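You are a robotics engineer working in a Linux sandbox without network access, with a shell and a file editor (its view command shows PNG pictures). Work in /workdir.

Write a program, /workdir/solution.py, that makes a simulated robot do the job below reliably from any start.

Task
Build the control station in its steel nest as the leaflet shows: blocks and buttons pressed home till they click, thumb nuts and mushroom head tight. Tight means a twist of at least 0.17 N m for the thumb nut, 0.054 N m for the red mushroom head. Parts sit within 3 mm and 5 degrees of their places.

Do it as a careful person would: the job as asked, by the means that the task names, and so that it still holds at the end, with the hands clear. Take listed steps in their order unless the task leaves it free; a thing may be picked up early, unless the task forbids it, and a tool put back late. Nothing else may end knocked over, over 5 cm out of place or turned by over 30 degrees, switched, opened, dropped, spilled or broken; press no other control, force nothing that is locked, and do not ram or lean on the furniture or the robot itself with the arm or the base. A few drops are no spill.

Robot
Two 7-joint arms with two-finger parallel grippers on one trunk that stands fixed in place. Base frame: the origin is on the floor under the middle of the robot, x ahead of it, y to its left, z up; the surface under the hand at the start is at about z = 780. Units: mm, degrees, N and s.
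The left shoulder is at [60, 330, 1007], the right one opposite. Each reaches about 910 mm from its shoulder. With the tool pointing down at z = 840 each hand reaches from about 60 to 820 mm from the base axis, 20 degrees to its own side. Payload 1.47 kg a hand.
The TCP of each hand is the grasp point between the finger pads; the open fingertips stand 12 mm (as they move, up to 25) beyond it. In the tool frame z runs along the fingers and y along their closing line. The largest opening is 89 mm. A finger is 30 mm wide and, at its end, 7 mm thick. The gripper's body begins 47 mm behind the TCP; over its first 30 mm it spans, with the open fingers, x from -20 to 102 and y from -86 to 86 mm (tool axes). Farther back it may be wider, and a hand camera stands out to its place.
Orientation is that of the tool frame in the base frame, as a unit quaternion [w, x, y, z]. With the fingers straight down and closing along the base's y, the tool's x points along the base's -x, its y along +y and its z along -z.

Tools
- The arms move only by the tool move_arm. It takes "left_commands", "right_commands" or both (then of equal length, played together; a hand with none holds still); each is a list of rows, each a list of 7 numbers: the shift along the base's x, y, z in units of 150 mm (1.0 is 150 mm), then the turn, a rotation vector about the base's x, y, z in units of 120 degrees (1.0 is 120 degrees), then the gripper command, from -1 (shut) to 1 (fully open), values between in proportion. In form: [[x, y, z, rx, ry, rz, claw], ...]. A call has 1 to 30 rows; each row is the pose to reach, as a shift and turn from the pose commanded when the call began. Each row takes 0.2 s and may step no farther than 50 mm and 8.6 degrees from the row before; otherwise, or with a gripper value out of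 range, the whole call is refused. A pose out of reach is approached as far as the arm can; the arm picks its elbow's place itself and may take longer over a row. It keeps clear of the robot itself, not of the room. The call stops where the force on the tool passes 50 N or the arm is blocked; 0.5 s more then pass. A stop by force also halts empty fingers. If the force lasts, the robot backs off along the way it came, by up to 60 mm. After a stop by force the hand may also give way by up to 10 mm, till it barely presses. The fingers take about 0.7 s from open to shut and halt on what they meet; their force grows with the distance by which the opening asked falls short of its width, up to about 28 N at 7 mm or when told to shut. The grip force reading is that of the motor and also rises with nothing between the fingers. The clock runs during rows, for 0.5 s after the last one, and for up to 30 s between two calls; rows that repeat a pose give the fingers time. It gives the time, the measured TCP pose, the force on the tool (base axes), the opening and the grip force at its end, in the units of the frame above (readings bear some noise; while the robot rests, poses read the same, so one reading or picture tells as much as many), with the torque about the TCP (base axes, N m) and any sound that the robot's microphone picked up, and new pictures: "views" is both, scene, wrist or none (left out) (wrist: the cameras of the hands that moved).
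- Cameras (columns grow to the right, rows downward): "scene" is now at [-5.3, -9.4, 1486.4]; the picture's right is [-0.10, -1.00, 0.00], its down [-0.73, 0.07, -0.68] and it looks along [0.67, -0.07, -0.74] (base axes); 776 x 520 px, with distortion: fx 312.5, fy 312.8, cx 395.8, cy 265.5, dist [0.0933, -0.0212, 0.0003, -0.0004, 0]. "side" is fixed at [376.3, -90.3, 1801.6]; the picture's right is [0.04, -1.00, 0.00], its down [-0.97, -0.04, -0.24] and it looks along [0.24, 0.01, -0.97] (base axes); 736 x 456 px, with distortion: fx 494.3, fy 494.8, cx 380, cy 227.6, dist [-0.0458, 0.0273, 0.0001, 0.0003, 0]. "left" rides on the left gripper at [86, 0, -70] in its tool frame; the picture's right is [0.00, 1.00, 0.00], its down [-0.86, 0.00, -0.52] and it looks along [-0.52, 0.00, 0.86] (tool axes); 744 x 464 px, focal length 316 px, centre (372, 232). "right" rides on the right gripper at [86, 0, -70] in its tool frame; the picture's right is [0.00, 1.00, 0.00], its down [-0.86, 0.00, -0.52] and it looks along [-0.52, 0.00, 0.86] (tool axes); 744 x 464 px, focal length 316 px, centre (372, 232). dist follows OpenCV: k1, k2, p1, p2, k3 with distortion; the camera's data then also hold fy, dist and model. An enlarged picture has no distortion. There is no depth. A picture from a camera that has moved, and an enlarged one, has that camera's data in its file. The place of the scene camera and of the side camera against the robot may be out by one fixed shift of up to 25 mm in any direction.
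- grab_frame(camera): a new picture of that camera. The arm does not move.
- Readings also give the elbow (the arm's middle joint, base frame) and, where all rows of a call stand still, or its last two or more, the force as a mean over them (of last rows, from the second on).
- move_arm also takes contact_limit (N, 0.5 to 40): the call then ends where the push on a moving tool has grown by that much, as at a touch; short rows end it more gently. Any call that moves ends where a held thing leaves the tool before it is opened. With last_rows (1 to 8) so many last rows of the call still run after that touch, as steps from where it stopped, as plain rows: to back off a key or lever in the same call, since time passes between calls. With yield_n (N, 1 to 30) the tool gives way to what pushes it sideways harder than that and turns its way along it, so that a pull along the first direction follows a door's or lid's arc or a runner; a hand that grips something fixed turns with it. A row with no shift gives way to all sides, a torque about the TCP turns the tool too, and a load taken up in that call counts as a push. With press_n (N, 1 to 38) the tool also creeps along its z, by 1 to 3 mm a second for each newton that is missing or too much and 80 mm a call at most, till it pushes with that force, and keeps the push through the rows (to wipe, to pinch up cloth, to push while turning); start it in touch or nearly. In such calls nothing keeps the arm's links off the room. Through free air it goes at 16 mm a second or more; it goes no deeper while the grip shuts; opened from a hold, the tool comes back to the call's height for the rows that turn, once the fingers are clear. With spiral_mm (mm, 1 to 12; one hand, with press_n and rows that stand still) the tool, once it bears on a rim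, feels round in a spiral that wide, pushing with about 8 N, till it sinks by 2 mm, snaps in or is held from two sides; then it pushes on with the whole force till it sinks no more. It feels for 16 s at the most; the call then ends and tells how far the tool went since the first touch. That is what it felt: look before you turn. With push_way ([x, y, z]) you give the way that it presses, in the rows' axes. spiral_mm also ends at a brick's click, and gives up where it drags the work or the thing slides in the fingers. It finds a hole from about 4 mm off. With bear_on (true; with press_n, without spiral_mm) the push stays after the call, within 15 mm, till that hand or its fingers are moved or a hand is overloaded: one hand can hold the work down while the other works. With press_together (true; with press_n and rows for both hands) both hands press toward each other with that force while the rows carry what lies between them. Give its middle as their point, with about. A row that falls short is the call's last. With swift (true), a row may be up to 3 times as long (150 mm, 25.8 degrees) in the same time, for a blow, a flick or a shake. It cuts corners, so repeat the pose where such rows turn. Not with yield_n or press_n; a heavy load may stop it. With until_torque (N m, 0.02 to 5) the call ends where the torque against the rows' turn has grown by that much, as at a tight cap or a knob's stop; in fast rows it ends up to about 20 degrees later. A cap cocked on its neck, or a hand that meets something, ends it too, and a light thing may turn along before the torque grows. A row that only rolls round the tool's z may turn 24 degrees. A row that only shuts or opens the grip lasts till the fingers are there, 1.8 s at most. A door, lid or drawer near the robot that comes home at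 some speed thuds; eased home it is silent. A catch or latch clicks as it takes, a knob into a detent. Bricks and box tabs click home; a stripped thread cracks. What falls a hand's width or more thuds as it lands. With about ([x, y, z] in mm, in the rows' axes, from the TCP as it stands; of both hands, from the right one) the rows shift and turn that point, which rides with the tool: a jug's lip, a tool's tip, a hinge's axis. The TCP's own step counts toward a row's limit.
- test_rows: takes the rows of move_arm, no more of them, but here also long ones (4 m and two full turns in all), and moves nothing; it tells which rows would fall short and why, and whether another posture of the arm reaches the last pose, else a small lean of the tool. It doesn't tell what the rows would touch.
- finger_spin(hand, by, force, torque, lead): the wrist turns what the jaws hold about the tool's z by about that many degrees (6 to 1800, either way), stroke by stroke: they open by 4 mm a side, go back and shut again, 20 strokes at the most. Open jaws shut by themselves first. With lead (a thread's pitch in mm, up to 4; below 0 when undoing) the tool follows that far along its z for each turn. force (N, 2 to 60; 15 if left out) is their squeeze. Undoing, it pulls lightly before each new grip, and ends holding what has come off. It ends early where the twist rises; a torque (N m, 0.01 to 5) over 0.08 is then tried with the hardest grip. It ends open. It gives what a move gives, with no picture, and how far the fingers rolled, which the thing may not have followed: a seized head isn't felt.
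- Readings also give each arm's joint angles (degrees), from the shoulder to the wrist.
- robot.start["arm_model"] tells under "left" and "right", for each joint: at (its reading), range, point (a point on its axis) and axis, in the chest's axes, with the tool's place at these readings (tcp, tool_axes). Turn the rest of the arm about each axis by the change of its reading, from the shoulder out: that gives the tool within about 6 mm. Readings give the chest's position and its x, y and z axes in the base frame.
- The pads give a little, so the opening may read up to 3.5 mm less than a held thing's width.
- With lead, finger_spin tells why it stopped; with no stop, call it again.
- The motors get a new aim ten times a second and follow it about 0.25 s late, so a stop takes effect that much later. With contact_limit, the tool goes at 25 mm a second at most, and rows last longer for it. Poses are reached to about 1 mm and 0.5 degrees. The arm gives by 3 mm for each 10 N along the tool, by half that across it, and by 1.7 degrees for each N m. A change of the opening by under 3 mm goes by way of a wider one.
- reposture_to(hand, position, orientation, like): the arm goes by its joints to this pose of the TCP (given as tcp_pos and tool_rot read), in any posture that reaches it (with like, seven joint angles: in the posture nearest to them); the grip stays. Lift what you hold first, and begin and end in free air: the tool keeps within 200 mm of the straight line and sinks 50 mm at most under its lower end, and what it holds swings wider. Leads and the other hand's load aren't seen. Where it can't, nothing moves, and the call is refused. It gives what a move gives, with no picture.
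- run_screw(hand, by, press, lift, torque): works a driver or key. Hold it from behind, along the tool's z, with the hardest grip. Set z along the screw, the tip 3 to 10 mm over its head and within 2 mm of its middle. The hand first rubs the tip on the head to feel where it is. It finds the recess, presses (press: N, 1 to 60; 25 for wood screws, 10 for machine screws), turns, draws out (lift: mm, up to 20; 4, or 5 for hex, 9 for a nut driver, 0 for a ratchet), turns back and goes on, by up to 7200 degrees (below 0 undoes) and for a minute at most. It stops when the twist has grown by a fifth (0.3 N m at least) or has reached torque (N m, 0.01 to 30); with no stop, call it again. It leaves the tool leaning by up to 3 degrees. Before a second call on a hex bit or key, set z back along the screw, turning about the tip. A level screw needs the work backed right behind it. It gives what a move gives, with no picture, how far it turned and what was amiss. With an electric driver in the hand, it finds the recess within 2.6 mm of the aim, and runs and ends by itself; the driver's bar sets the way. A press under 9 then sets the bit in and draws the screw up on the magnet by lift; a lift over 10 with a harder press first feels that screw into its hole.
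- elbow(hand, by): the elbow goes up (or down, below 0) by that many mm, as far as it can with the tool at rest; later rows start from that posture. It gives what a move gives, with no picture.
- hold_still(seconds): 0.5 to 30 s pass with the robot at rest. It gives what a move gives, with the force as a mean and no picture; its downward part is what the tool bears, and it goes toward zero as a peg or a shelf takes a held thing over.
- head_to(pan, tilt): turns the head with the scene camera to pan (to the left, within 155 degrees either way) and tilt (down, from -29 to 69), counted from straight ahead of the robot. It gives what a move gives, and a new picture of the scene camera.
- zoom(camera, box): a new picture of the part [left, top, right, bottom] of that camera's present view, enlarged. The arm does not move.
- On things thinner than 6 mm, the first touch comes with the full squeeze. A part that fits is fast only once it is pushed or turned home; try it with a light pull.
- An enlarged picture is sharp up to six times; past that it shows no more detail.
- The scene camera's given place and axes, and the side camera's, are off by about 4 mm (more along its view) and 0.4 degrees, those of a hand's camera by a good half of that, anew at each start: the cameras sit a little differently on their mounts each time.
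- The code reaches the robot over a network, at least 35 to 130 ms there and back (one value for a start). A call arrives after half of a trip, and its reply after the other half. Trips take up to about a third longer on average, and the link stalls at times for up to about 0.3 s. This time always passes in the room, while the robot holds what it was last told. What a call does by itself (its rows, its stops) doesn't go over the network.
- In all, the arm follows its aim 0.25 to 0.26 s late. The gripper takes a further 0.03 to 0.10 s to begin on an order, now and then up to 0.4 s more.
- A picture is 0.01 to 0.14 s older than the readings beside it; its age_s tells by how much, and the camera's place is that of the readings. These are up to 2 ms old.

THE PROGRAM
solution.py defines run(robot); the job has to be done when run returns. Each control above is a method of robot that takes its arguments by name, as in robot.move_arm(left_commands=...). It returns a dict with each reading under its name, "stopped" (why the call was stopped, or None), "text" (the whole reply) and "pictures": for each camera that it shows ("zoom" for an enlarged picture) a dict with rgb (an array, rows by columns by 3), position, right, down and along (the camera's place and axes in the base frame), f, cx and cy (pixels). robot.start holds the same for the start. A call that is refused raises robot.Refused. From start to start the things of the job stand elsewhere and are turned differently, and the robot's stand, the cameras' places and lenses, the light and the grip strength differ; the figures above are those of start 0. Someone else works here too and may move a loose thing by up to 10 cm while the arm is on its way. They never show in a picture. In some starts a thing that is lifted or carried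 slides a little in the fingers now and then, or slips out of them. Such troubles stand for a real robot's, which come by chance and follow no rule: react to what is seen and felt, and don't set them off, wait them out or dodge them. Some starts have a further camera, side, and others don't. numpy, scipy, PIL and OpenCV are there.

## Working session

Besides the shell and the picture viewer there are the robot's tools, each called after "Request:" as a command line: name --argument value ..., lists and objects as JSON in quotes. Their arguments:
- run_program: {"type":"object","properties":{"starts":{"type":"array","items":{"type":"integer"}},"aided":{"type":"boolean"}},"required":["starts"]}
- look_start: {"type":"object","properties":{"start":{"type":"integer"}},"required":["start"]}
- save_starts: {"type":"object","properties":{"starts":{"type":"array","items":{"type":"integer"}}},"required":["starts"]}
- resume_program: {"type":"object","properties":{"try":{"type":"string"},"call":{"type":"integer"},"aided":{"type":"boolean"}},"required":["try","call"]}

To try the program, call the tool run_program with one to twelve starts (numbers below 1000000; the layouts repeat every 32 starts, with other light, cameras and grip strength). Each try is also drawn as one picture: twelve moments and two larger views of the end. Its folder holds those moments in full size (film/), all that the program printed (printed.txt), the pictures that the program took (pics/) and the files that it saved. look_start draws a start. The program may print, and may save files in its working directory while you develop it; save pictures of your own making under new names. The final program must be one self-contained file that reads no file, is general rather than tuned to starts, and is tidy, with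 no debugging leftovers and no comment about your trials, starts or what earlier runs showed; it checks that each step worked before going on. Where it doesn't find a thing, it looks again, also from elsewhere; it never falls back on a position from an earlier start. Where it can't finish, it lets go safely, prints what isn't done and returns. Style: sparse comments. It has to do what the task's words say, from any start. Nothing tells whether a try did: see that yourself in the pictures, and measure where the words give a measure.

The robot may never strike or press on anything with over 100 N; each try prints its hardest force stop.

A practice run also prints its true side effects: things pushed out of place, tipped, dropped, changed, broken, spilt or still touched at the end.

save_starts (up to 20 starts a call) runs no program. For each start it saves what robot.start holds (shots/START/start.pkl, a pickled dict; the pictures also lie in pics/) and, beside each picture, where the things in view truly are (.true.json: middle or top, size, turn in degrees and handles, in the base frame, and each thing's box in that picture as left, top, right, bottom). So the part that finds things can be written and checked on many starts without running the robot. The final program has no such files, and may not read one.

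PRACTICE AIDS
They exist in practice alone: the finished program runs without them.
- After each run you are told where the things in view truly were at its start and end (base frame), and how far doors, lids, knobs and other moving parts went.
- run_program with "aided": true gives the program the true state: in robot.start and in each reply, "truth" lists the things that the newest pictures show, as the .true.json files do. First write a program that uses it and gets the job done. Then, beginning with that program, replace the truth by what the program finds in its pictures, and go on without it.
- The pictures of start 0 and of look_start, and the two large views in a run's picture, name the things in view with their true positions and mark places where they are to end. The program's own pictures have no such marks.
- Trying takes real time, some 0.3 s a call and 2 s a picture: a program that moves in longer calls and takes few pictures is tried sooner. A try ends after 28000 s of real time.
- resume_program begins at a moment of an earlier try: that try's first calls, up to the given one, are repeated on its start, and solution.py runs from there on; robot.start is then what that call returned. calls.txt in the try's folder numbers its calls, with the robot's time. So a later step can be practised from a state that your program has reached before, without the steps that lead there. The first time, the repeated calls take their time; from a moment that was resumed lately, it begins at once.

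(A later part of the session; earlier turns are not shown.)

```bash
cd /workdir; ls; wc -l dev/*.py; ls runs | tail -30
```

```text
dev
pics
runs
shots
solution.py
start0
   108 dev/a_base.py
   272 dev/b_shapes.py
   387 dev/c_vision.py
  1562 dev/clean.py
   136 dev/d_arm.py
   103 dev/dims.py
     9 dev/dims2.py
    19 dev/e1.py
    19 dev/e2.py
    16 dev/e3.py
    24 dev/e4.py
    24 dev/e5.py
    13 dev/e6.py
    31 dev/e7.py
    45 dev/e8.py
   118 dev/e_bench.py
   172 dev/f_plan.py
   369 dev/g_task.py
    66 dev/geo0.py
    20 dev/lib.py
    11 dev/mont.py
   129 dev/old_arm.py
    32 dev/tri.py
     7 dev/v1.py
    73 dev/x0.py
   111 dev/z_debug.py
  3876 total
002_start0
003_start0
004_start15
005_start15
006_start15
007_start15
008_start15
009_start15
010_start3
011_start0
011_start1
011_start11
011_start14
011_start5
011_start8
012_start11
012_start14
```

```bash
cd /workdir; cat dev/a_base.py dev/b_shapes.py
```

```text
"""Builds the control station in its nest, guided by the two hand cameras."""
from functools import lru_cache
from itertools import islice, product
from operator import itemgetter

import cv2
import numpy as np
from scipy import ndimage
from scipy.spatial import KDTree
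from scipy.spatial.transform import Rotation

UP = np.array([0.0, 0.0, 1.0])
TOOL_DOWN = np.diag([-1.0, 1.0, -1.0])
first = itemgetter(0)


def vec(*values):
    return np.array(values, float)


def unit(v):
    return v / np.maximum(np.linalg.norm(v, axis=-1, keepdims=True), 1e-9)


def rot(rotvec):
    return Rotation.from_rotvec(rotvec, degrees=True).as_matrix()


def rotvec_of(R):
    return Rotation.from_matrix(R).as_rotvec(degrees=True)


def about_z(angle):
    return rot([0, 0, angle])


def wrap(angle, period=360):
    return (angle + period / 2) % period - period / 2


def bearing(v):
    return np.degrees(np.arctan2(v[1], v[0]))


def angle_between(a, b):
    return np.degrees(np.arccos(np.clip(a @ b, -1, 1)))


class Pose:
    def __init__(self, p=(0, 0, 0), R=np.eye(3)):
        self.p, self.R = np.array(p, float), R

    def __matmul__(self, other):
        return Pose(self(other.p), self.R @ other.R)

    def __call__(self, points):
        return np.asarray(points, float) @ self.R.T + self.p

    def inverse(self):
        return Pose(-self.R.T @ self.p, self.R.T)

    def shifted(self, by):
        return Pose(self.p + by, self.R)

    def raised(self, by):
        return self.shifted(by * UP)

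    def at_height(self, z):
        return self.raised(z - self.p[2])

    def near(self, other, mm, degrees):
        return np.linalg.norm(self.p - other.p) < mm and np.linalg.norm(rotvec_of(self.R @ other.R.T)) < degrees

    @property
    def yaw(self):
        return bearing(self.R[:, 0])

    @property
    def tilt(self):
        return angle_between(self.R[:, 2], UP)


def upright(p, yaw=0):
    return Pose(p, about_z(yaw))


def tool_pose(p, yaw, lean=0):
    """Fingers down; the hand camera looks toward yaw, and lean swings the fingers its way."""
    return Pose(p, about_z(yaw) @ TOOL_DOWN @ rot([0, lean, 0]))


def tool_yaw(pose):
    return bearing(pose.R[:, 1]) - 90


class Trouble(Exception):
    pass


FULL_OPENING = 89.0
ROW_UNITS = vec(150, 150, 150, 120, 120, 120)
WRIST_REACH, WRIST_BEHIND, WRIST_ASIDE, MOST_TWIST = 636, 247, 76, 160
CAMERA = Pose([85.7, 0, -70], np.array([[0, -0.8562, -0.5167], [1, 0, 0], [0, -0.5167, 0.8562]]))
FOCAL, PICTURE = 316.2, vec(744, 464)


def tip_reach(opening):
    return np.interp(opening, [0, 20, 29, 40, 56, 72, 89], [25, 25.4, 25.1, 24.3, 22, 18.3, 12.2])


# ---------------------------------------------------------------- shapes

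RED, GREEN, BLUE, YELLOW, BRASS, BLACK, STEEL, PALE, SLATE, WOOD, PLAIN = range(11)
LYING = np.array([[0.0, 0, 1], [1, 0, 0], [0, 1, 0]])


def spaced(low, high, step):
    count = max(1, int(round((high - low) / step)))
    return low + (np.arange(count) + 0.5) * (high - low) / count


def rim(radius, step):
    a = spaced(0, 2 * np.pi, min(step / max(radius, 1), 0.5))
    return np.c_[np.cos(a), np.sin(a), 0 * a]


class Shape:
    """A union of convex solids, with sample points along its edges and on its coloured faces."""

    def __init__(self, name, step=2.0, symmetry=1):
        self.name, self.step, self.symmetry = name, step, symmetry
        self.solids, self.cones, self.marks = [], [], set()
        self.edges, self.skin = np.zeros((0, 6)), np.zeros((0, 7))

    def add_edges(self, points, tangents):
        self.edges = np.r_[self.edges, np.c_[points, np.broadcast_to(tangents, points.shape)]]

    def add_skin(self, points, normals, colour):
        rows = np.c_[points, np.broadcast_to(normals, points.shape), np.full(len(points), colour)]
        self.skin = np.r_[self.skin, rows]

    def line(self, a, b):
        a, b = vec(*a), vec(*b)
        length = np.linalg.norm(b - a)
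        if length > 3:
            self.add_edges(a + np.outer(spaced(1, length - 1, self.step), unit(b - a)), unit(b - a))

    def rectangle(self, xs, ys, z):
        for i in (0, 1):
            self.line((xs[0], ys[i], z), (xs[1], ys[i], z))
            self.line((xs[i], ys[0], z), (xs[i], ys[1], z))

    def circle(self, x, y, z, radius, axes=np.eye(3)):
        out = rim(radius, min(self.step, 3))
        self.add_edges((out * radius + (x, y, z)) @ axes.T, np.cross(UP, out) @ axes.T)

    def slab(self, xs, ys, zs, colour, bevel=0.25, outline=True):
        low, high = np.sort([xs, ys, zs]).T.astype(float)
        self.solids.append(np.c_[np.r_[np.eye(3), -np.eye(3)], np.r_[high, -low]])
        for axis, (side, level) in product(range(3), ((-1, low), (1, high))):
            ticks = [[level[k]] if k == axis else spaced(low[k], high[k], self.step) for k in range(3)]
            self.add_skin(vec(*product(*ticks)), side * np.eye(3)[axis], colour)
        if outline:
            xs, ys, zs = zip(low + bevel, high - bevel)
            for z in zs:
                self.rectangle(xs, ys, z)
            for x, y in product(xs, ys):
                self.line((x, y, zs[0]), (x, y, zs[1]))

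    def cone(self, zs, radii, colour, at=(0, 0), rings=(0, 1), axes=np.eye(3)):
        slope, foot = (radii[0] - radii[-1]) / (zs[1] - zs[0]), vec(*at, zs[0])
        sides = unit(rim(1, np.pi / 12) + slope * UP)
        offsets = sides @ foot + 0.99 * radii[0] / np.hypot(1, slope)
        self.solids.append(np.c_[np.r_[sides, [UP, -UP]] @ axes.T, np.r_[offsets, zs[1], -zs[0]]])
        self.cones.append((foot, zs[1] - zs[0], radii[0], slope, axes))
        for z in spaced(*zs, self.step):
            radius = np.interp(z, zs, (radii[0], radii[-1]))
            out = rim(radius, self.step)
            self.add_skin((out * radius + (*at, z)) @ axes.T, unit(out + slope * UP) @ axes.T, colour)
        for end, radius in ((0, radii[0]), (1, radii[-1])):
            for r in spaced(0, radius, self.step):
                self.add_skin((rim(r, self.step) * r + (*at, zs[end])) @ axes.T, (2 * end - 1) * axes[:, 2], colour)
            if end in rings:
                self.circle(*at, zs[end], radius, axes)

    def paint(self, z, inside, colour):
        x, y, height = self.skin[:, :3].T
        self.skin[(abs(height - z) < 0.3) & inside(x, y), 6] = colour
        self.marks.add(colour)

    def spot(self, x0, y0, z, radius, colour=PLAIN):
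        self.paint(z, lambda x, y: np.hypot(x - x0, y - y0) < radius, colour)
        self.circle(x0, y0, z, radius)

    def label(self, xs, ys, z, colour):
        self.paint(z, lambda x, y: (xs[0] < x) & (x < xs[1]) & (ys[0] < y) & (y < ys[1]), colour)
        self.rectangle(xs, ys, z)

    def finish(self, key, sides=()):
        """Key is the colour that sets it off; sides are the other ways it can come to rest."""
        self.key = key
        self.skin = self.skin[~self.hides(self.skin[:, :3] + 0.6 * self.skin[:, 3:6], None)]
        self.cloud = np.r_[self.skin[:, :3], self.edges[:, :3]]
        self.low, self.high = self.cloud.min(0), self.cloud.max(0)
        self.middle, self.radius = (self.low + self.high) / 2, np.linalg.norm(self.high - self.low) / 2
        self.corners = vec(*product(*zip(self.low, self.high)))
        self.rests = [np.eye(3)] + [rot(side) for side in sides]
        return self

    def hides(self, points, eye):
        """Which points are hidden from the eye by the solids, or with no eye, lie inside them."""
        hidden = np.zeros(len(points), bool)
        rays = None if eye is None else unit(eye - points)
        for planes in self.solids:
            room = planes[:, 3] - 0.45 - points @ planes[:, :3].T
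            if eye is None:
                hidden |= (room > 0).all(1)
                continue
            rate = rays @ planes[:, :3].T + 1e-9
            leave = np.where(rate > 0, room / rate, 1e9).min(1)
            hidden |= leave > np.where(rate < 0, room / rate, 0).max(1).clip(0)
        return hidden

    def outline(self, eye):
        """The edge samples together with the contours of the cones as seen from the eye."""
        found = [self.edges]
        for foot, height, radius, slope, axes in self.cones:
            e = eye @ axes - foot
            cosine = (radius - slope * e[2]) / max(np.hypot(e[0], e[1]), 1e-6)
            for side in (-1, 1) if abs(cosine) < 1 else ():
                out = about_z(bearing(e) + side * np.degrees(np.arccos(cosine)))[:, 0]
                along = UP - slope * out
                points = foot + radius * out + np.outer(spaced(0, height, self.step), along)
                found.append(np.c_[points @ axes.T, np.tile(axes @ unit(along), (len(points), 1))])
        return np.hsplit(np.vstack(found), 2)


PLACES = {GREEN: -42, BLUE: 0, RED: 42}
BLOCK_LENGTHS = {GREEN: 27, BLUE: 22, RED: 32}
STUDS = (-80, 80)
ON_SIDE, OTHER_SIDE, ON_END, OTHER_END, ON_HEAD = (90, 0, 0), (-90, 0, 0), (0, 90, 0), (0, -90, 0), (180, 0, 0)


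def nest_shape():
    s = Shape("nest", 4)
    s.slab((-115, 115), (-50, 50), (0, 10), STEEL, outline=False)
    for side in (-1, 1):
        s.slab((-115, 115), (31 * side, 50 * side), (10, 18), STEEL, outline=False)
        s.slab((98 * side, 115 * side), (-31, 31), (10, 18), STEEL, outline=False)
    s.rectangle((-114.8, 114.8), (-49.8, 49.8), 17.8)
    s.rectangle((-115, 115), (-50, 50), 0.3)
    s.paint(18, lambda x, y: (abs(x) < 50) & (y < -33), PLAIN)
    s.label((55, 105), (-46, -34), 18, RED)
    s.label((-105, -55), (-46, -34), 18, GREEN)
    return s.finish(STEEL)


def tray_shape(name, colour, holders=()):
    s = Shape(name, 4, symmetry=1 if holders else 2)
    s.slab((-137, 137), (-114.5, 114.5), (0, 4), colour, outline=False)
    for side in (-1, 1):
        s.slab((-140, 140), (114.5 * side, 117.5 * side), (0, 14), colour, outline=False)
        s.slab((137 * side, 140 * side), (-114.5, 114.5), (0, 14), colour, outline=False)
        for inset in (0.2, 2.8):
            s.line((-125, (117.5 - inset) * side, 13.7), (125, (117.5 - inset) * side, 13.7))
            s.line(((140 - inset) * side, -102, 13.7), ((140 - inset) * side, 102, 13.7))
    for at, radius in product(holders, (11.7, 15.6)):
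        s.circle(*at, 10, radius)
    return s.finish(colour)


def box_shape():
    s = Shape("box", 3)
    s.slab((-95, 95), (-28, 28), (0, 4), PALE, outline=False)
    for side in (-1, 1):
        s.slab((-95, 95), (25 * side, 28 * side), (4, 30), PALE, outline=False)
        s.slab((92 * side, 95 * side), (-7.5, 7.5), (4, 13), PALE, outline=False)
        for y, z in ((27.8, 29.8), (25.1, 29.9), (27.8, 0.3)):
            s.line((-92, y * side, z), (92, y * side, z))
        for half in (-1, 1):
            s.slab((92 * side, 95 * side), (7.5 * half, 25 * half), (4, 30), PALE, outline=False)
            for x, z in ((94.8, 29.8), (92.1, 29.9), (94.8, 0.3)):
                s.line((x * side, 10 * half, z), (x * side, 25 * half, z))
        s.cone((4, 29.5), (5.4,), PALE, at=(80 * side, 0), rings=(1,))
        s.cone((29.5, 64), (3,), PLAIN, at=(80 * side, 0), rings=())
        s.cone((64, 66), (3, 2), PLAIN, at=(80 * side, 0), rings=(1,))
    for colour, x in PLACES.items():
        half = BLOCK_LENGTHS[colour] / 2
        for side in (-1, 1):
            s.slab((x + 10.5 * side, x + 13.4 * side), (-half - 3.4, half + 3.4), (4, 11), colour, outline=False)
            s.slab((x - 10.5, x + 10.5), ((half + 0.5) * side, (half + 3.4) * side), (4, 11), colour, outline=False)
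        s.rectangle((x - 13.4, x + 13.4), (-half - 3.4, half + 3.4), 11)
        s.marks.add(colour)
    return s.finish(PALE, (ON_SIDE, OTHER_SIDE))


def cover_shape():
    s = Shape("cover", 3)
    s.slab((-95, 95), (-28, 28), (0, 22), YELLOW, bevel=0.4)
    s.skin[s.skin[:, 1] < -27.9, 6] = PLAIN
    for colour, x in PLACES.items():
        s.spot(x, 0, 22, 18.3, colour)
        s.spot(x, 0, 22, 12)
    for x in STUDS:
        s.spot(x, 0, 22, 3.25)
    return s.finish(YELLOW, (ON_SIDE, OTHER_SIDE))


def block_shape(name, colour):
    s, half = Shape(name, symmetry=2), BLOCK_LENGTHS[colour] / 2
    s.slab((-10, 10), (-half, half), (0, 23.5), BLACK)
    s.slab((-10, 10), (-half, half), (23.5, 32), colour)
    s.slab((-3.4, 3.4), (-3.4, 3.4), (32, 35), BLACK)
    for side in (-1, 1):
        s.cone((32, 33), (2.2,), PLAIN, at=(0, side * (half - 4.3)), rings=(1,))
    return s.finish(colour, (ON_SIDE, ON_END, ON_HEAD))


def gland_shape():
    s = Shape("gland")
    s.slab((-16, -13.2), (-10, 10), (0, 20), BLACK)
    s.slab((-13.2, -9.15), (-7, 7), (3, 17), BLACK)
    s.slab((-9.15, 6.3), (-10, 10), (0, 20), BLACK)
    s.cone((6.3, 11.8), (8.5,), STEEL, at=(0, 10), rings=(), axes=LYING)
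    s.cone((11.8, 16), (8.5, 6.1), STEEL, at=(0, 10), rings=(1,), axes=LYING)
    return s.finish(BLACK, (ON_END, OTHER_END))


def nut_shape():
    s = Shape("thumb nut", symmetry=0)
    s.cone((0, 4), (7,), BRASS, rings=())
    s.cone((4, 16), (12.05,), BRASS)
    s.spot(0, 0, 16, 3.3)
    return s.finish(BRASS, (ON_SIDE, ON_HEAD))


def button_shape(name, key, *tiers):
    s = Shape(name, symmetry=0)
    s.cone((0, 10), (11,), BLACK, rings=())
    for zs, radii, colour, rings in tiers:
        s.cone(zs, radii, colour, rings=rings)
    return s.finish(key, (ON_SIDE, ON_HEAD))


def mushroom_shape():
    s = Shape("mushroom head", symmetry=0)
    s.cone((0, 8.3), (9,), RED, rings=())
    s.cone((8.3, 18.2), (19.9,), RED)
    s.cone((18.2, 22), (19, 6), RED, rings=())
    return s.finish(RED, (ON_SIDE, ON_HEAD))


@lru_cache(None)
def finger_shape(opening):
    s, half, tip = Shape("fingers"), opening / 2, tip_reach(opening)
    for side in (-1, 1):
        s.slab((-14.5, 15), (half * side, (half + 7) * side), (tip - 38, tip - 1.5), BLACK, outline=False)
        s.slab((-8, 8), ((half + 7) * side, (half + 13) * side), (tip - 45, tip - 11), BLACK, outline=False)
        s.slab((-14, 14), (half * side, (half + 20) * side), (tip - 70, tip - 38), BLACK, outline=False)
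        s.line((15, (half + 7.95) * side, tip - 35), (15, (half + 7.95) * side, tip - 3))
        s.line((15, (half + 2) * side, tip - 1.57), (15, (half + 8) * side, tip - 1.57))
        s.line((-12, half * side, tip - 1.56), (12, half * side, tip - 1.56))
        s.line((-14.43, half * side, tip - 34), (-14.43, half * side, tip - 3))
        s.line((8, (half + 13.75) * side, tip - 37), (8, (half + 13.75) * side, tip - 13))
    return s.finish(BLACK)


NEST, BOX, COVER = nest_shape(), box_shape(), cover_shape()
GLAND, NUT, MUSHROOM = gland_shape(), nut_shape(), mushroom_shape()
TRAYS = [tray_shape("housing tray", SLATE), tray_shape("button tray", PALE, ((0, 0), (0, 72), (85, 0)))]
BLOCKS = {GREEN: block_shape("green contact block", GREEN),
          BLUE: block_shape("blue lamp block", BLUE),
          RED: block_shape("red contact block", RED)}
BUTTONS = {GREEN: button_shape("run button", GREEN, ((10, 21.2), (14.3,), PALE, (0, 1)),
                               ((21.2, 25.3), (11.3,), GREEN, (0, 1))),
           BLUE: button_shape("pilot lens", BLUE, ((10, 20), (14.4,), BLACK, (0,)),
                              ((20, 24), (13.4,), BLUE, (0,)), ((24, 28.5), (13.4, 8.8), BLUE, (0,))),
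           RED: button_shape("stop actuator", BLACK, ((10, 24), (14.3,), BLACK, (0, 1)),
                             ((24, 28), (8.9,), RED, (0, 1)), ((28, 37), (4,), PLAIN, (0,)),
                             ((37, 38), (4, 3), PLAIN, (1,)))}
```

```bash
cd /workdir; cat dev/c_vision.py
```

```text
# ---------------------------------------------------------------- vision

BENCH_COLOUR = vec(0.62, 0.53, 0.43)


def ramp(value, low, high):
    return np.clip((value - low) / (high - low), 0, 1)


def likeness(rgb, colour):
    """How well white-balanced pixels suit a colour, from 0 to 1."""
    r, g, b = np.moveaxis(rgb, -1, 0)
    top = rgb.max(-1)
    scale = top + 0.04
    if colour == RED:
        return ramp((r - np.maximum(g, b)) / scale, 0.24, 0.38)
    if colour == GREEN:
        return ramp((g - np.maximum(r, b)) / scale, 0.07, 0.18)
    if colour == BLUE:
        return ramp((b - np.maximum(r, g)) / scale, 0.2, 0.32)
    if colour == YELLOW:
        return ramp((np.minimum(r, g) - b) / scale + 0.2 * ramp(top, 0.75, 1), 0.22, 0.34)
    if colour == BRASS:
        return np.maximum(likeness(rgb, YELLOW), 0.7 * ramp(np.minimum(r, g), 0.8, 0.95))
    if colour == SLATE:
        return ramp((b - r) / scale, 0.15, 0.28)
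    if colour == WOOD:
        return ramp(np.linalg.norm(unit(rgb) - unit(BENCH_COLOUR), axis=-1), 0.07, 0.04) * ramp(top, 0.3, 0.4)
    grey = ramp((top - rgb.min(-1)) / (top + 0.15), 0.24, 0.14)
    if colour == BLACK:
        return grey * ramp(top, 0.55, 0.36)
    if colour == STEEL:
        return grey * ramp(top, 0.72, 0.55)
    return grey * ramp(top, 0.2, 0.4)


class Thing:
    def __init__(self, shape, pose):
        self.shape, self.pose = shape, pose
        self.score, self.views, self.level = 0.0, [], True

    @property
    def middle(self):
        return self.pose(self.shape.middle)

    @property
    def cloud(self):
        return self.pose(self.shape.cloud)

    def adopt(self, other):
        self.pose, self.score, self.views, self.level = other.pose, other.score, other.views, other.level

    def hides(self, points, eye):
        hidden = np.linalg.norm(np.cross(unit(points - eye), self.middle - eye), axis=1) < self.shape.radius
        if hidden.any():
            inverse = self.pose.inverse()
            hidden[hidden] = self.shape.hides(inverse(points[hidden]), inverse(eye))
        return hidden

    def covers(self, points, margin=0):
        """Which points lie over or under it."""
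        hull = cv2.convexHull(self.cloud[:, :2].astype(np.float32), clockwise=False)[:, 0]
        side = unit(np.roll(hull, -1, axis=0) - hull)
        inward = np.c_[-side[:, 1], side[:, 0]]
        return (np.asarray(points)[..., :2] @ inward.T - (hull * inward).sum(1)).min(-1) > -margin


class Lens:
    """What has been learnt of a hand camera: its error on the mount and its colour balance."""

    def __init__(self):
        self.mount, self.gain = Pose(), np.ones(3)


class View:
    """A hand camera's picture; offsets tell how its given place has differed from the tool's readings."""

    def __init__(self, picture, lens, opening, offsets):
        axes = Rotation.from_matrix(np.c_[picture["right"], picture["down"], picture["along"]])
        self.given = Pose(picture["position"] - np.median(offsets, axis=0), axes.as_matrix())
        self.tool = self.given @ CAMERA.inverse()
        self.lens, self.fingers = lens, Thing(finger_shape(round(opening)), self.tool)
        self.rgb, self.focal = picture["rgb"], picture["f"]
        self.centre = vec(picture["cx"], picture["cy"]) - 0.5
        self.size = vec(*self.rgb.shape[1::-1])
        self.smooth = cv2.GaussianBlur(np.sqrt(self.rgb.astype(np.float32) / 255), (0, 0), 1)

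    @property
    def camera(self):
        return self.given @ self.lens.mount

    @property
    def matrix(self):
        return np.array([[self.focal, 0, self.centre[0]], [0, self.focal, self.centre[1]], [0, 0, 1]])

    def project(self, points):
        local = self.camera.inverse()(points)
        return self.centre + self.focal * local[..., :2] / np.maximum(local[..., 2:], 1)

    def rays(self, pixels):
        return np.c_[(pixels - self.centre) / self.focal, np.ones(len(pixels))] @ self.camera.R.T

    def frames(self, points):
        pixels = self.project(points)
        return ((pixels > 2) & (pixels < self.size - 3)).all(-1)

    def sample(self, pixels):
        pixels = pixels.astype(np.float32)
        return cv2.remap(self.smooth, pixels[..., 0], pixels[..., 1], cv2.INTER_LINEAR,
                         borderMode=cv2.BORDER_REPLICATE)

    def colours(self, points):
        return self.sample(self.project(points)) ** 2 * self.lens.gain.astype(np.float32)

    def sees(self, points, others):
        seen, eye = self.frames(points), self.camera.p
        for other in (self.fingers, *others):
            seen[seen] = ~other.hides(points[seen], eye)
        return seen

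    def outline(self, thing, others):
        """The thing's visible edge samples, and the share that they are of those facing the camera."""
        eye = thing.pose.inverse()(self.camera.p)
        points, tangents = thing.shape.outline(eye)
        facing = ~thing.shape.hides(points, eye)
        seen = self.sees(thing.pose(points[facing]), others)
        return points[facing][seen], tangents[facing][seen], seen.mean() if len(seen) else 0

    def match(self, points, tangents, reach):
        """For each edge sample the nearest strong edge: its plane through the camera, and its strength."""
        pixels = self.project(points)
        along = unit(self.project(points + 0.5 * tangents) - pixels)
        across = np.c_[-along[:, 1], along[:, 0]]
        scale = np.maximum(reach * self.focal / np.linalg.norm(points - self.camera.p, axis=1), 1.5)[:, None]
        span = int(np.clip(scale.max(), 3, 40)) + 2
        steps = np.arange(-span, span + 1)
        line = pixels[:, None] + steps[:, None] * across[:, None]
        profile = sum(self.sample(line + shift * along[:, None]) for shift in (-2, 0, 2)) / 3
        slope = np.linalg.norm(profile[:, 2:] - profile[:, :-2], axis=2)
        before, here, after = slope[:, :-2], slope[:, 1:-1], slope[:, 2:]
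        offset = steps[2:-2] + 0.5 * (before - after) / np.minimum(before - 2 * here + after, -1e-6)
        peak = (here >= after) & (here > before) & (abs(offset) < scale)
        merit = peak * np.minimum(here, 0.12) * np.exp(-2 * (steps[2:-2] / scale) ** 2)
        best = np.arange(len(points)), merit.argmax(1)
        found = pixels + (offset[best] * peak[best])[:, None] * across
        planes = unit(np.cross(self.rays(found), self.rays(found + along)))
        return planes, peak[best] * ramp(here[best], 0.012, 0.07)

    def noise(self, point):
        return np.hypot(0.2, 0.5 * np.linalg.norm(point - self.camera.p) / self.focal)

    def judge(self, thing, others):
        """How much of the thing is in view, and how well its edges and colours agree with the picture."""
        points, tangents, share = self.outline(thing, others)
        skin = thing.shape.skin[thing.shape.skin[:, 6] != PLAIN]
        skin = skin[::1 + len(skin) // 1200]
        eye = thing.pose.inverse()(self.camera.p)
        skin = skin[(unit(eye - skin[:, :3]) * skin[:, 3:6]).sum(1) > 0.3]
        skin = skin[self.sees(thing.pose(skin[:, :3]), [thing, *others])]
        if len(points) < 10 or len(skin) < 10:
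            return 0, 0
        points, tolerance = thing.pose(points), 2 * self.noise(thing.middle)
        planes, strength = self.match(points, tangents @ thing.pose.R.T, 2 * tolerance)
        miss = ((points - self.camera.p) * planes).sum(1)
        edges = np.mean(strength * np.exp(-0.5 * (miss / tolerance) ** 2))
        rgb = self.colours(thing.pose(skin[:, :3])[None])[0]
        colours, counts = np.unique(skin[:, 6], return_counts=True)
        suits = [likeness(rgb[skin[:, 6] == colour], colour).mean() + 0.02 for colour in colours]
        return share, edges * np.exp(np.average(np.log(suits), weights=np.sqrt(counts)))


def showing(thing, views, most):
    """The views that hold most of the thing, nearest first."""
    corners = thing.pose(thing.shape.corners)
    shares = [view.frames(corners).mean() for view in views]
    ranks = [np.linalg.norm(view.camera.p - thing.middle) - 600 * share for view, share in zip(views, shares)]
    return [views[i] for i in np.argsort(ranks)[:most] if shares[i] > 0 or len(views) <= most]


def judge(thing, views, others=()):
    shares, scores = vec(*[view.judge(thing, others) for view in views], (0, 0)).T
    if shares.max() < 0.2:
        return 0.0
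    weights = shares ** 2 * (scores + 0.1)
    return float(weights @ scores / weights.sum())


def nudged(pose, by, pivot):
    turn = rot(by[3:])
    return Pose(pivot + by[:3] + turn @ (pose.p - pivot), turn @ pose.R)


def edge_equations(view, pose, outline, reach, pivot):
    """Weighted linear equations for the shift and turn that bring the outline onto the picture's edges."""
    points = pose(outline[0])
    planes, strength = view.match(points, outline[1] @ pose.R.T, reach)
    slopes = np.c_[planes, np.radians(np.cross(points - pivot, planes))]
    return slopes, ((view.camera.p - points) * planes).sum(1), strength / (3 * view.noise(pivot)) ** 2


def solve(slopes, misses, weights, prior, drift, reach):
    step = np.zeros(len(prior))
    for width in (reach / 2, reach / 3, reach / 4):
        weighted = slopes.T * weights / (1 + ((misses - slopes @ step) / width) ** 2)
        step = np.linalg.solve(weighted @ slopes + prior, weighted @ misses - prior @ drift)
    return step


def fit(thing, views, spread, others=(), reaches=(4, 2.5, 1.5, 1), axes=np.eye(3)):
    """Refines a pose on the edges; spread is how far it may be off, in mm and degrees, along the axes."""
    frame = np.kron(np.eye(2), axes)
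    prior, drift = frame @ np.diag(vec(*spread) ** -2) @ frame.T, np.zeros(6)
    thing = Thing(thing.shape, thing.pose)
    for reach in reaches:
        outlines = [(view, view.outline(thing, others)) for view in views]
        rows = [edge_equations(view, thing.pose, outline, reach, thing.middle)
                for view, outline in outlines if len(outline[0]) > 5]
        if rows:
            step = solve(*map(np.concatenate, zip(*rows)), prior, drift, reach)
            thing.pose, drift = nudged(thing.pose, step, thing.middle), drift + step
    thing.score, thing.views = judge(thing, views, others), list(views)
    return thing


def best(things):
    return max(things, key=lambda thing: thing.score)


def plainer(level, free):
    """The fit with fewer liberties, unless the other is clearly better."""
    free.level = False
    return free if free.score > level.score + 0.07 else level


class Overhead:
    """The pictures laid over each other on level planes, where shapes can be matched from above."""

    CELL = 2.0

    def __init__(self, views, low, high):
        self.views, self.layers, self.planes = views, {}, {}
        self.grid = np.stack(np.meshgrid(*map(np.arange, low, high, [self.CELL] * 2), indexing="ij"), -1)

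    def layer(self, colour, z):
        if z not in self.planes:
            points = np.dstack([self.grid, np.full(self.grid.shape[:2], z)])
            frames = [(view, view.frames(points)) for view in self.views]
            self.planes[z] = [(seen, view.colours(points)[seen].astype(np.float16)) for view, seen in frames]
        if (colour, z) not in self.layers:
            total, count = np.zeros((2, *self.grid.shape[:2]), np.float32)
            for seen, rgb in self.planes[z]:
                total[seen] += likeness(rgb.astype(np.float32), colour)
                count += seen
            self.layers[colour, z] = total / np.maximum(count, 1)
        return self.layers[colour, z]

    @staticmethod
    def stencil(shape, rest):
        """Samples of the top faces, colour by colour, and last of the surroundings."""
        points, colours = rest(shape.skin[:, :3]), shape.skin[:, 6]
        top = (shape.skin[:, 3:6] @ rest.R[2] > 0.5) & (colours != PLAIN)
        top[top] = ~Thing(shape, rest).hides(points[top], 2000 * UP)
        groups = [(int(colour), points[top & (colours == colour)]) for colour in np.unique(colours[top])]
        groups = [(colour, own[np.random.default_rng(0).permutation(len(own))[:60 // len(groups)]])
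                  for colour, own in groups if len(own) > 0.08 * top.sum() or colour in shape.marks]
        outward = rim(1, 0.3)
        border = points[np.argmax(points @ (outward + 0.3 * UP).T, axis=0)]
        return groups + [(shape.key, border + 6 * outward)]

    def proposals(self, shape, turned, floor, count, taken=()):
        rest = Pose((0, 0, 0), turned).shifted(-turned @ shape.middle)
        rest = rest.raised(floor - rest(shape.cloud)[:, 2].min())
        period = 360 if rest.tilt > 1 else 360 / shape.symmetry if shape.symmetry else 1
        pad, size = int(shape.radius / self.CELL) + 6, self.grid.shape[:2]
        groups = [(points, [(colour, 6 * round(z / 6)) for z in points[:, 2]])
                  for colour, points in self.stencil(shape, rest)]
        layers = {key: np.pad(self.layer(*key), pad) for key in {key for _, keys in groups for key in keys}}
        best, best_yaw = np.zeros((2, *size), np.float32)
        for yaw in np.arange(0, period, np.clip(400 / shape.radius, 4, 15)):
            means = []
            for points, keys in groups:
                cells = np.round(points @ about_z(yaw).T / self.CELL).astype(int) + pad
                means.append(sum(layers[key][i:i + size[0], j:j + size[1]]
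                                 for (i, j, _), key in zip(cells, keys)) / len(keys))
            total = np.prod(means[:-1], axis=0) ** (1 / len(means[:-1])) * (1 - 0.9 * means[-1])
            best_yaw[total > best] = yaw
            best = np.maximum(best, total)
        peaks = np.argwhere((best == ndimage.maximum_filter(best, 9)) & (best > 0.1))
        peaks = peaks[np.argsort(-best[tuple(peaks.T)])]
        for other in taken:
            peaks = peaks[~other.covers(self.grid[tuple(peaks.T)])]
        poses = []
        for i, j in peaks:
            pose = upright((*self.grid[i, j], 0), best_yaw[i, j]) @ rest
            if len(poses) < count and all(np.linalg.norm(pose.p - other.p) > 8 for other in poses):
                poses.append(pose)
        return poses


def calibrate(close_ups, views=(), things=(), reaches=(3, 2, 1.5, 1)):
    """Fits the cameras on their mounts to the fingers and to things that stand level; gives how far these rose."""
    lenses, things = [view.lens for view in close_ups], [Thing(thing.shape, thing.pose) for thing in things]
    heights = vec(*[0] * 6 * len(lenses), *[0, 0, 8, 0, 0, 0] * len(things))
    spreads = vec(*[3, 3, 3, 0.6, 0.6, 0.6] * len(lenses), *[4, 4, 0.3, 0.2, 0.2, 4] * len(things))
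    prior, drift = np.linalg.inv(np.diag(spreads ** 2) + np.outer(heights, heights)), np.zeros(len(spreads))
    drift[:6 * len(lenses)] = np.ravel([(lens.mount.p, rotvec_of(lens.mount.R)) for lens in lenses])
    sights = [(view, view.fingers, None) for view in close_ups]
    sights += [(view, thing, 6 * i) for view in views for i, thing in enumerate(things, len(lenses))
               if view.frames(thing.pose(thing.shape.corners)).any()]
    for reach in reaches:
        rows = [(np.zeros((1, len(prior))), [0], [0])]
        for view, thing, column in sights:
            outline, camera = view.outline(thing, [other for other in things if other is not thing]), view.camera
            if len(outline[0]) > 5:
                slopes, misses, weights = edge_equations(view, thing.pose, outline, reach, thing.middle)
                turns = slopes[:, 3:] + np.radians(np.cross(thing.middle - camera.p, slopes[:, :3]))
                wide, own = np.zeros((len(slopes), len(prior))), 6 * lenses.index(view.lens)
                wide[:, own:own + 6] = -np.c_[slopes[:, :3] @ camera.R, turns @ camera.R]
                if column:
                    wide[:, column:column + 6] = slopes
                rows.append((wide, misses, weights))
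        step = solve(*map(np.concatenate, zip(*rows)), prior, drift, reach)
        drift += step
        for lens, by in zip(lenses, step.reshape(-1, 6)):
            lens.mount = lens.mount @ Pose(by[:3], rot(by[3:]))
        for thing, by in zip(things, step.reshape(-1, 6)[len(lenses):]):
            thing.pose = nudged(thing.pose, by, thing.middle)
    return np.median(drift[heights > 0]) if things else 0


def calibrate_on_fingers(close_up):
    trials = []
    for shift in product((-4, 0, 4), repeat=3):
        close_up.lens.mount = Pose(shift)
        calibrate([close_up])
        trials.append((close_up.judge(close_up.fingers, ())[1], close_up.lens.mount))
    score, close_up.lens.mount = max(trials, key=first)
    return score


def balance(lens, views):
    """Takes the commonest colour in the pictures for the bench's."""
    rgb = np.vstack([view.smooth[::8, ::8].reshape(-1, 3) ** 2 for view in views]) + 0.01
    ratios = np.log(rgb[:, [0, 2]] / rgb[:, [1]])
    wood = (ratios[:, 0] - ratios[:, 1] > 0.18) & (ratios[:, 0] - ratios[:, 1] < 0.7) & (rgb[:, 1] > 0.2)
    lens.gain = BENCH_COLOUR / np.median(rgb[wood if wood.mean() > 0.1 else slice(None)], axis=0)


def stereo_points(one, other):
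    """Points on the edges in the scene, from two views side by side."""
    base = other.camera.p - one.camera.p
    across = unit(base)
    down = unit(np.cross(one.camera.R[:, 2], across))
    axes, focal, depths = np.c_[across, down, np.cross(across, down)], 0.7 * one.focal, 176
    corners = one.rays(vec(*product((0, 1), (0, 1))) * one.size) @ axes
    corners = focal * corners[:, :2] / corners[:, 2:]
    centre = vec(depths, 0) - corners.min(0)
    matrix = np.array([[focal, 0, centre[0]], [0, focal, centre[1]], [0, 0, 1]])
    size = tuple(int(v) for v in centre + corners.max(0))
    left, right = [cv2.warpPerspective(view.rgb, matrix @ axes.T @ view.camera.R @ np.linalg.inv(view.matrix), size)
                   for view in (one, other)]
    disparity = cv2.StereoSGBM_create(16, depths - 16, 5, 600, 2400, 1, 31, 12, 100, 2).compute(left, right) / 16
    filled = [cv2.erode((image.max(2) > 0).astype(np.uint8), np.ones((9, 9))) for image in (left, right)]
    grey = cv2.GaussianBlur(left.astype(np.float32), (0, 0), 1)
    textured = abs(cv2.Sobel(grey, cv2.CV_32F, 1, 0)).max(2) > 24
    v, u = np.nonzero(textured & (disparity > 16) & (filled[0] > 0))
    d = disparity[v, u]
    both = filled[1][v, (u - d).astype(int).clip(0)] > 0
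    rays = np.c_[u, v, np.ones(len(u))] @ np.linalg.inv(matrix).T @ axes.T
    return (one.camera.p + rays * (focal * np.linalg.norm(base) / d)[:, None])[both]


def solid_points(views, floor):
    """Stereo points over the floor from pairs of views, thinned, and kept where most views show an edge."""
    points = np.vstack([stereo_points(*pair) for pair in zip(views[::2], views[1::2])])
    cells, counts = np.unique(np.round(points[points[:, 2] > floor] / 4), axis=0, return_counts=True)
    points = 4 * cells[counts > 3]
    votes = np.zeros(len(points))
    for view in views:
        framed = view.frames(points)
        contrast = cv2.morphologyEx(view.smooth, cv2.MORPH_GRADIENT, np.ones((7, 7))).max(2)
        u, v = view.project(points[framed]).round().astype(int).T
        votes[framed] += np.where(contrast[v, u] > 0.04, 1, -2)
    points = points[votes > 0]
    return points[KDTree(points).query_ball_point(points, 9, return_length=True) > 5]
```

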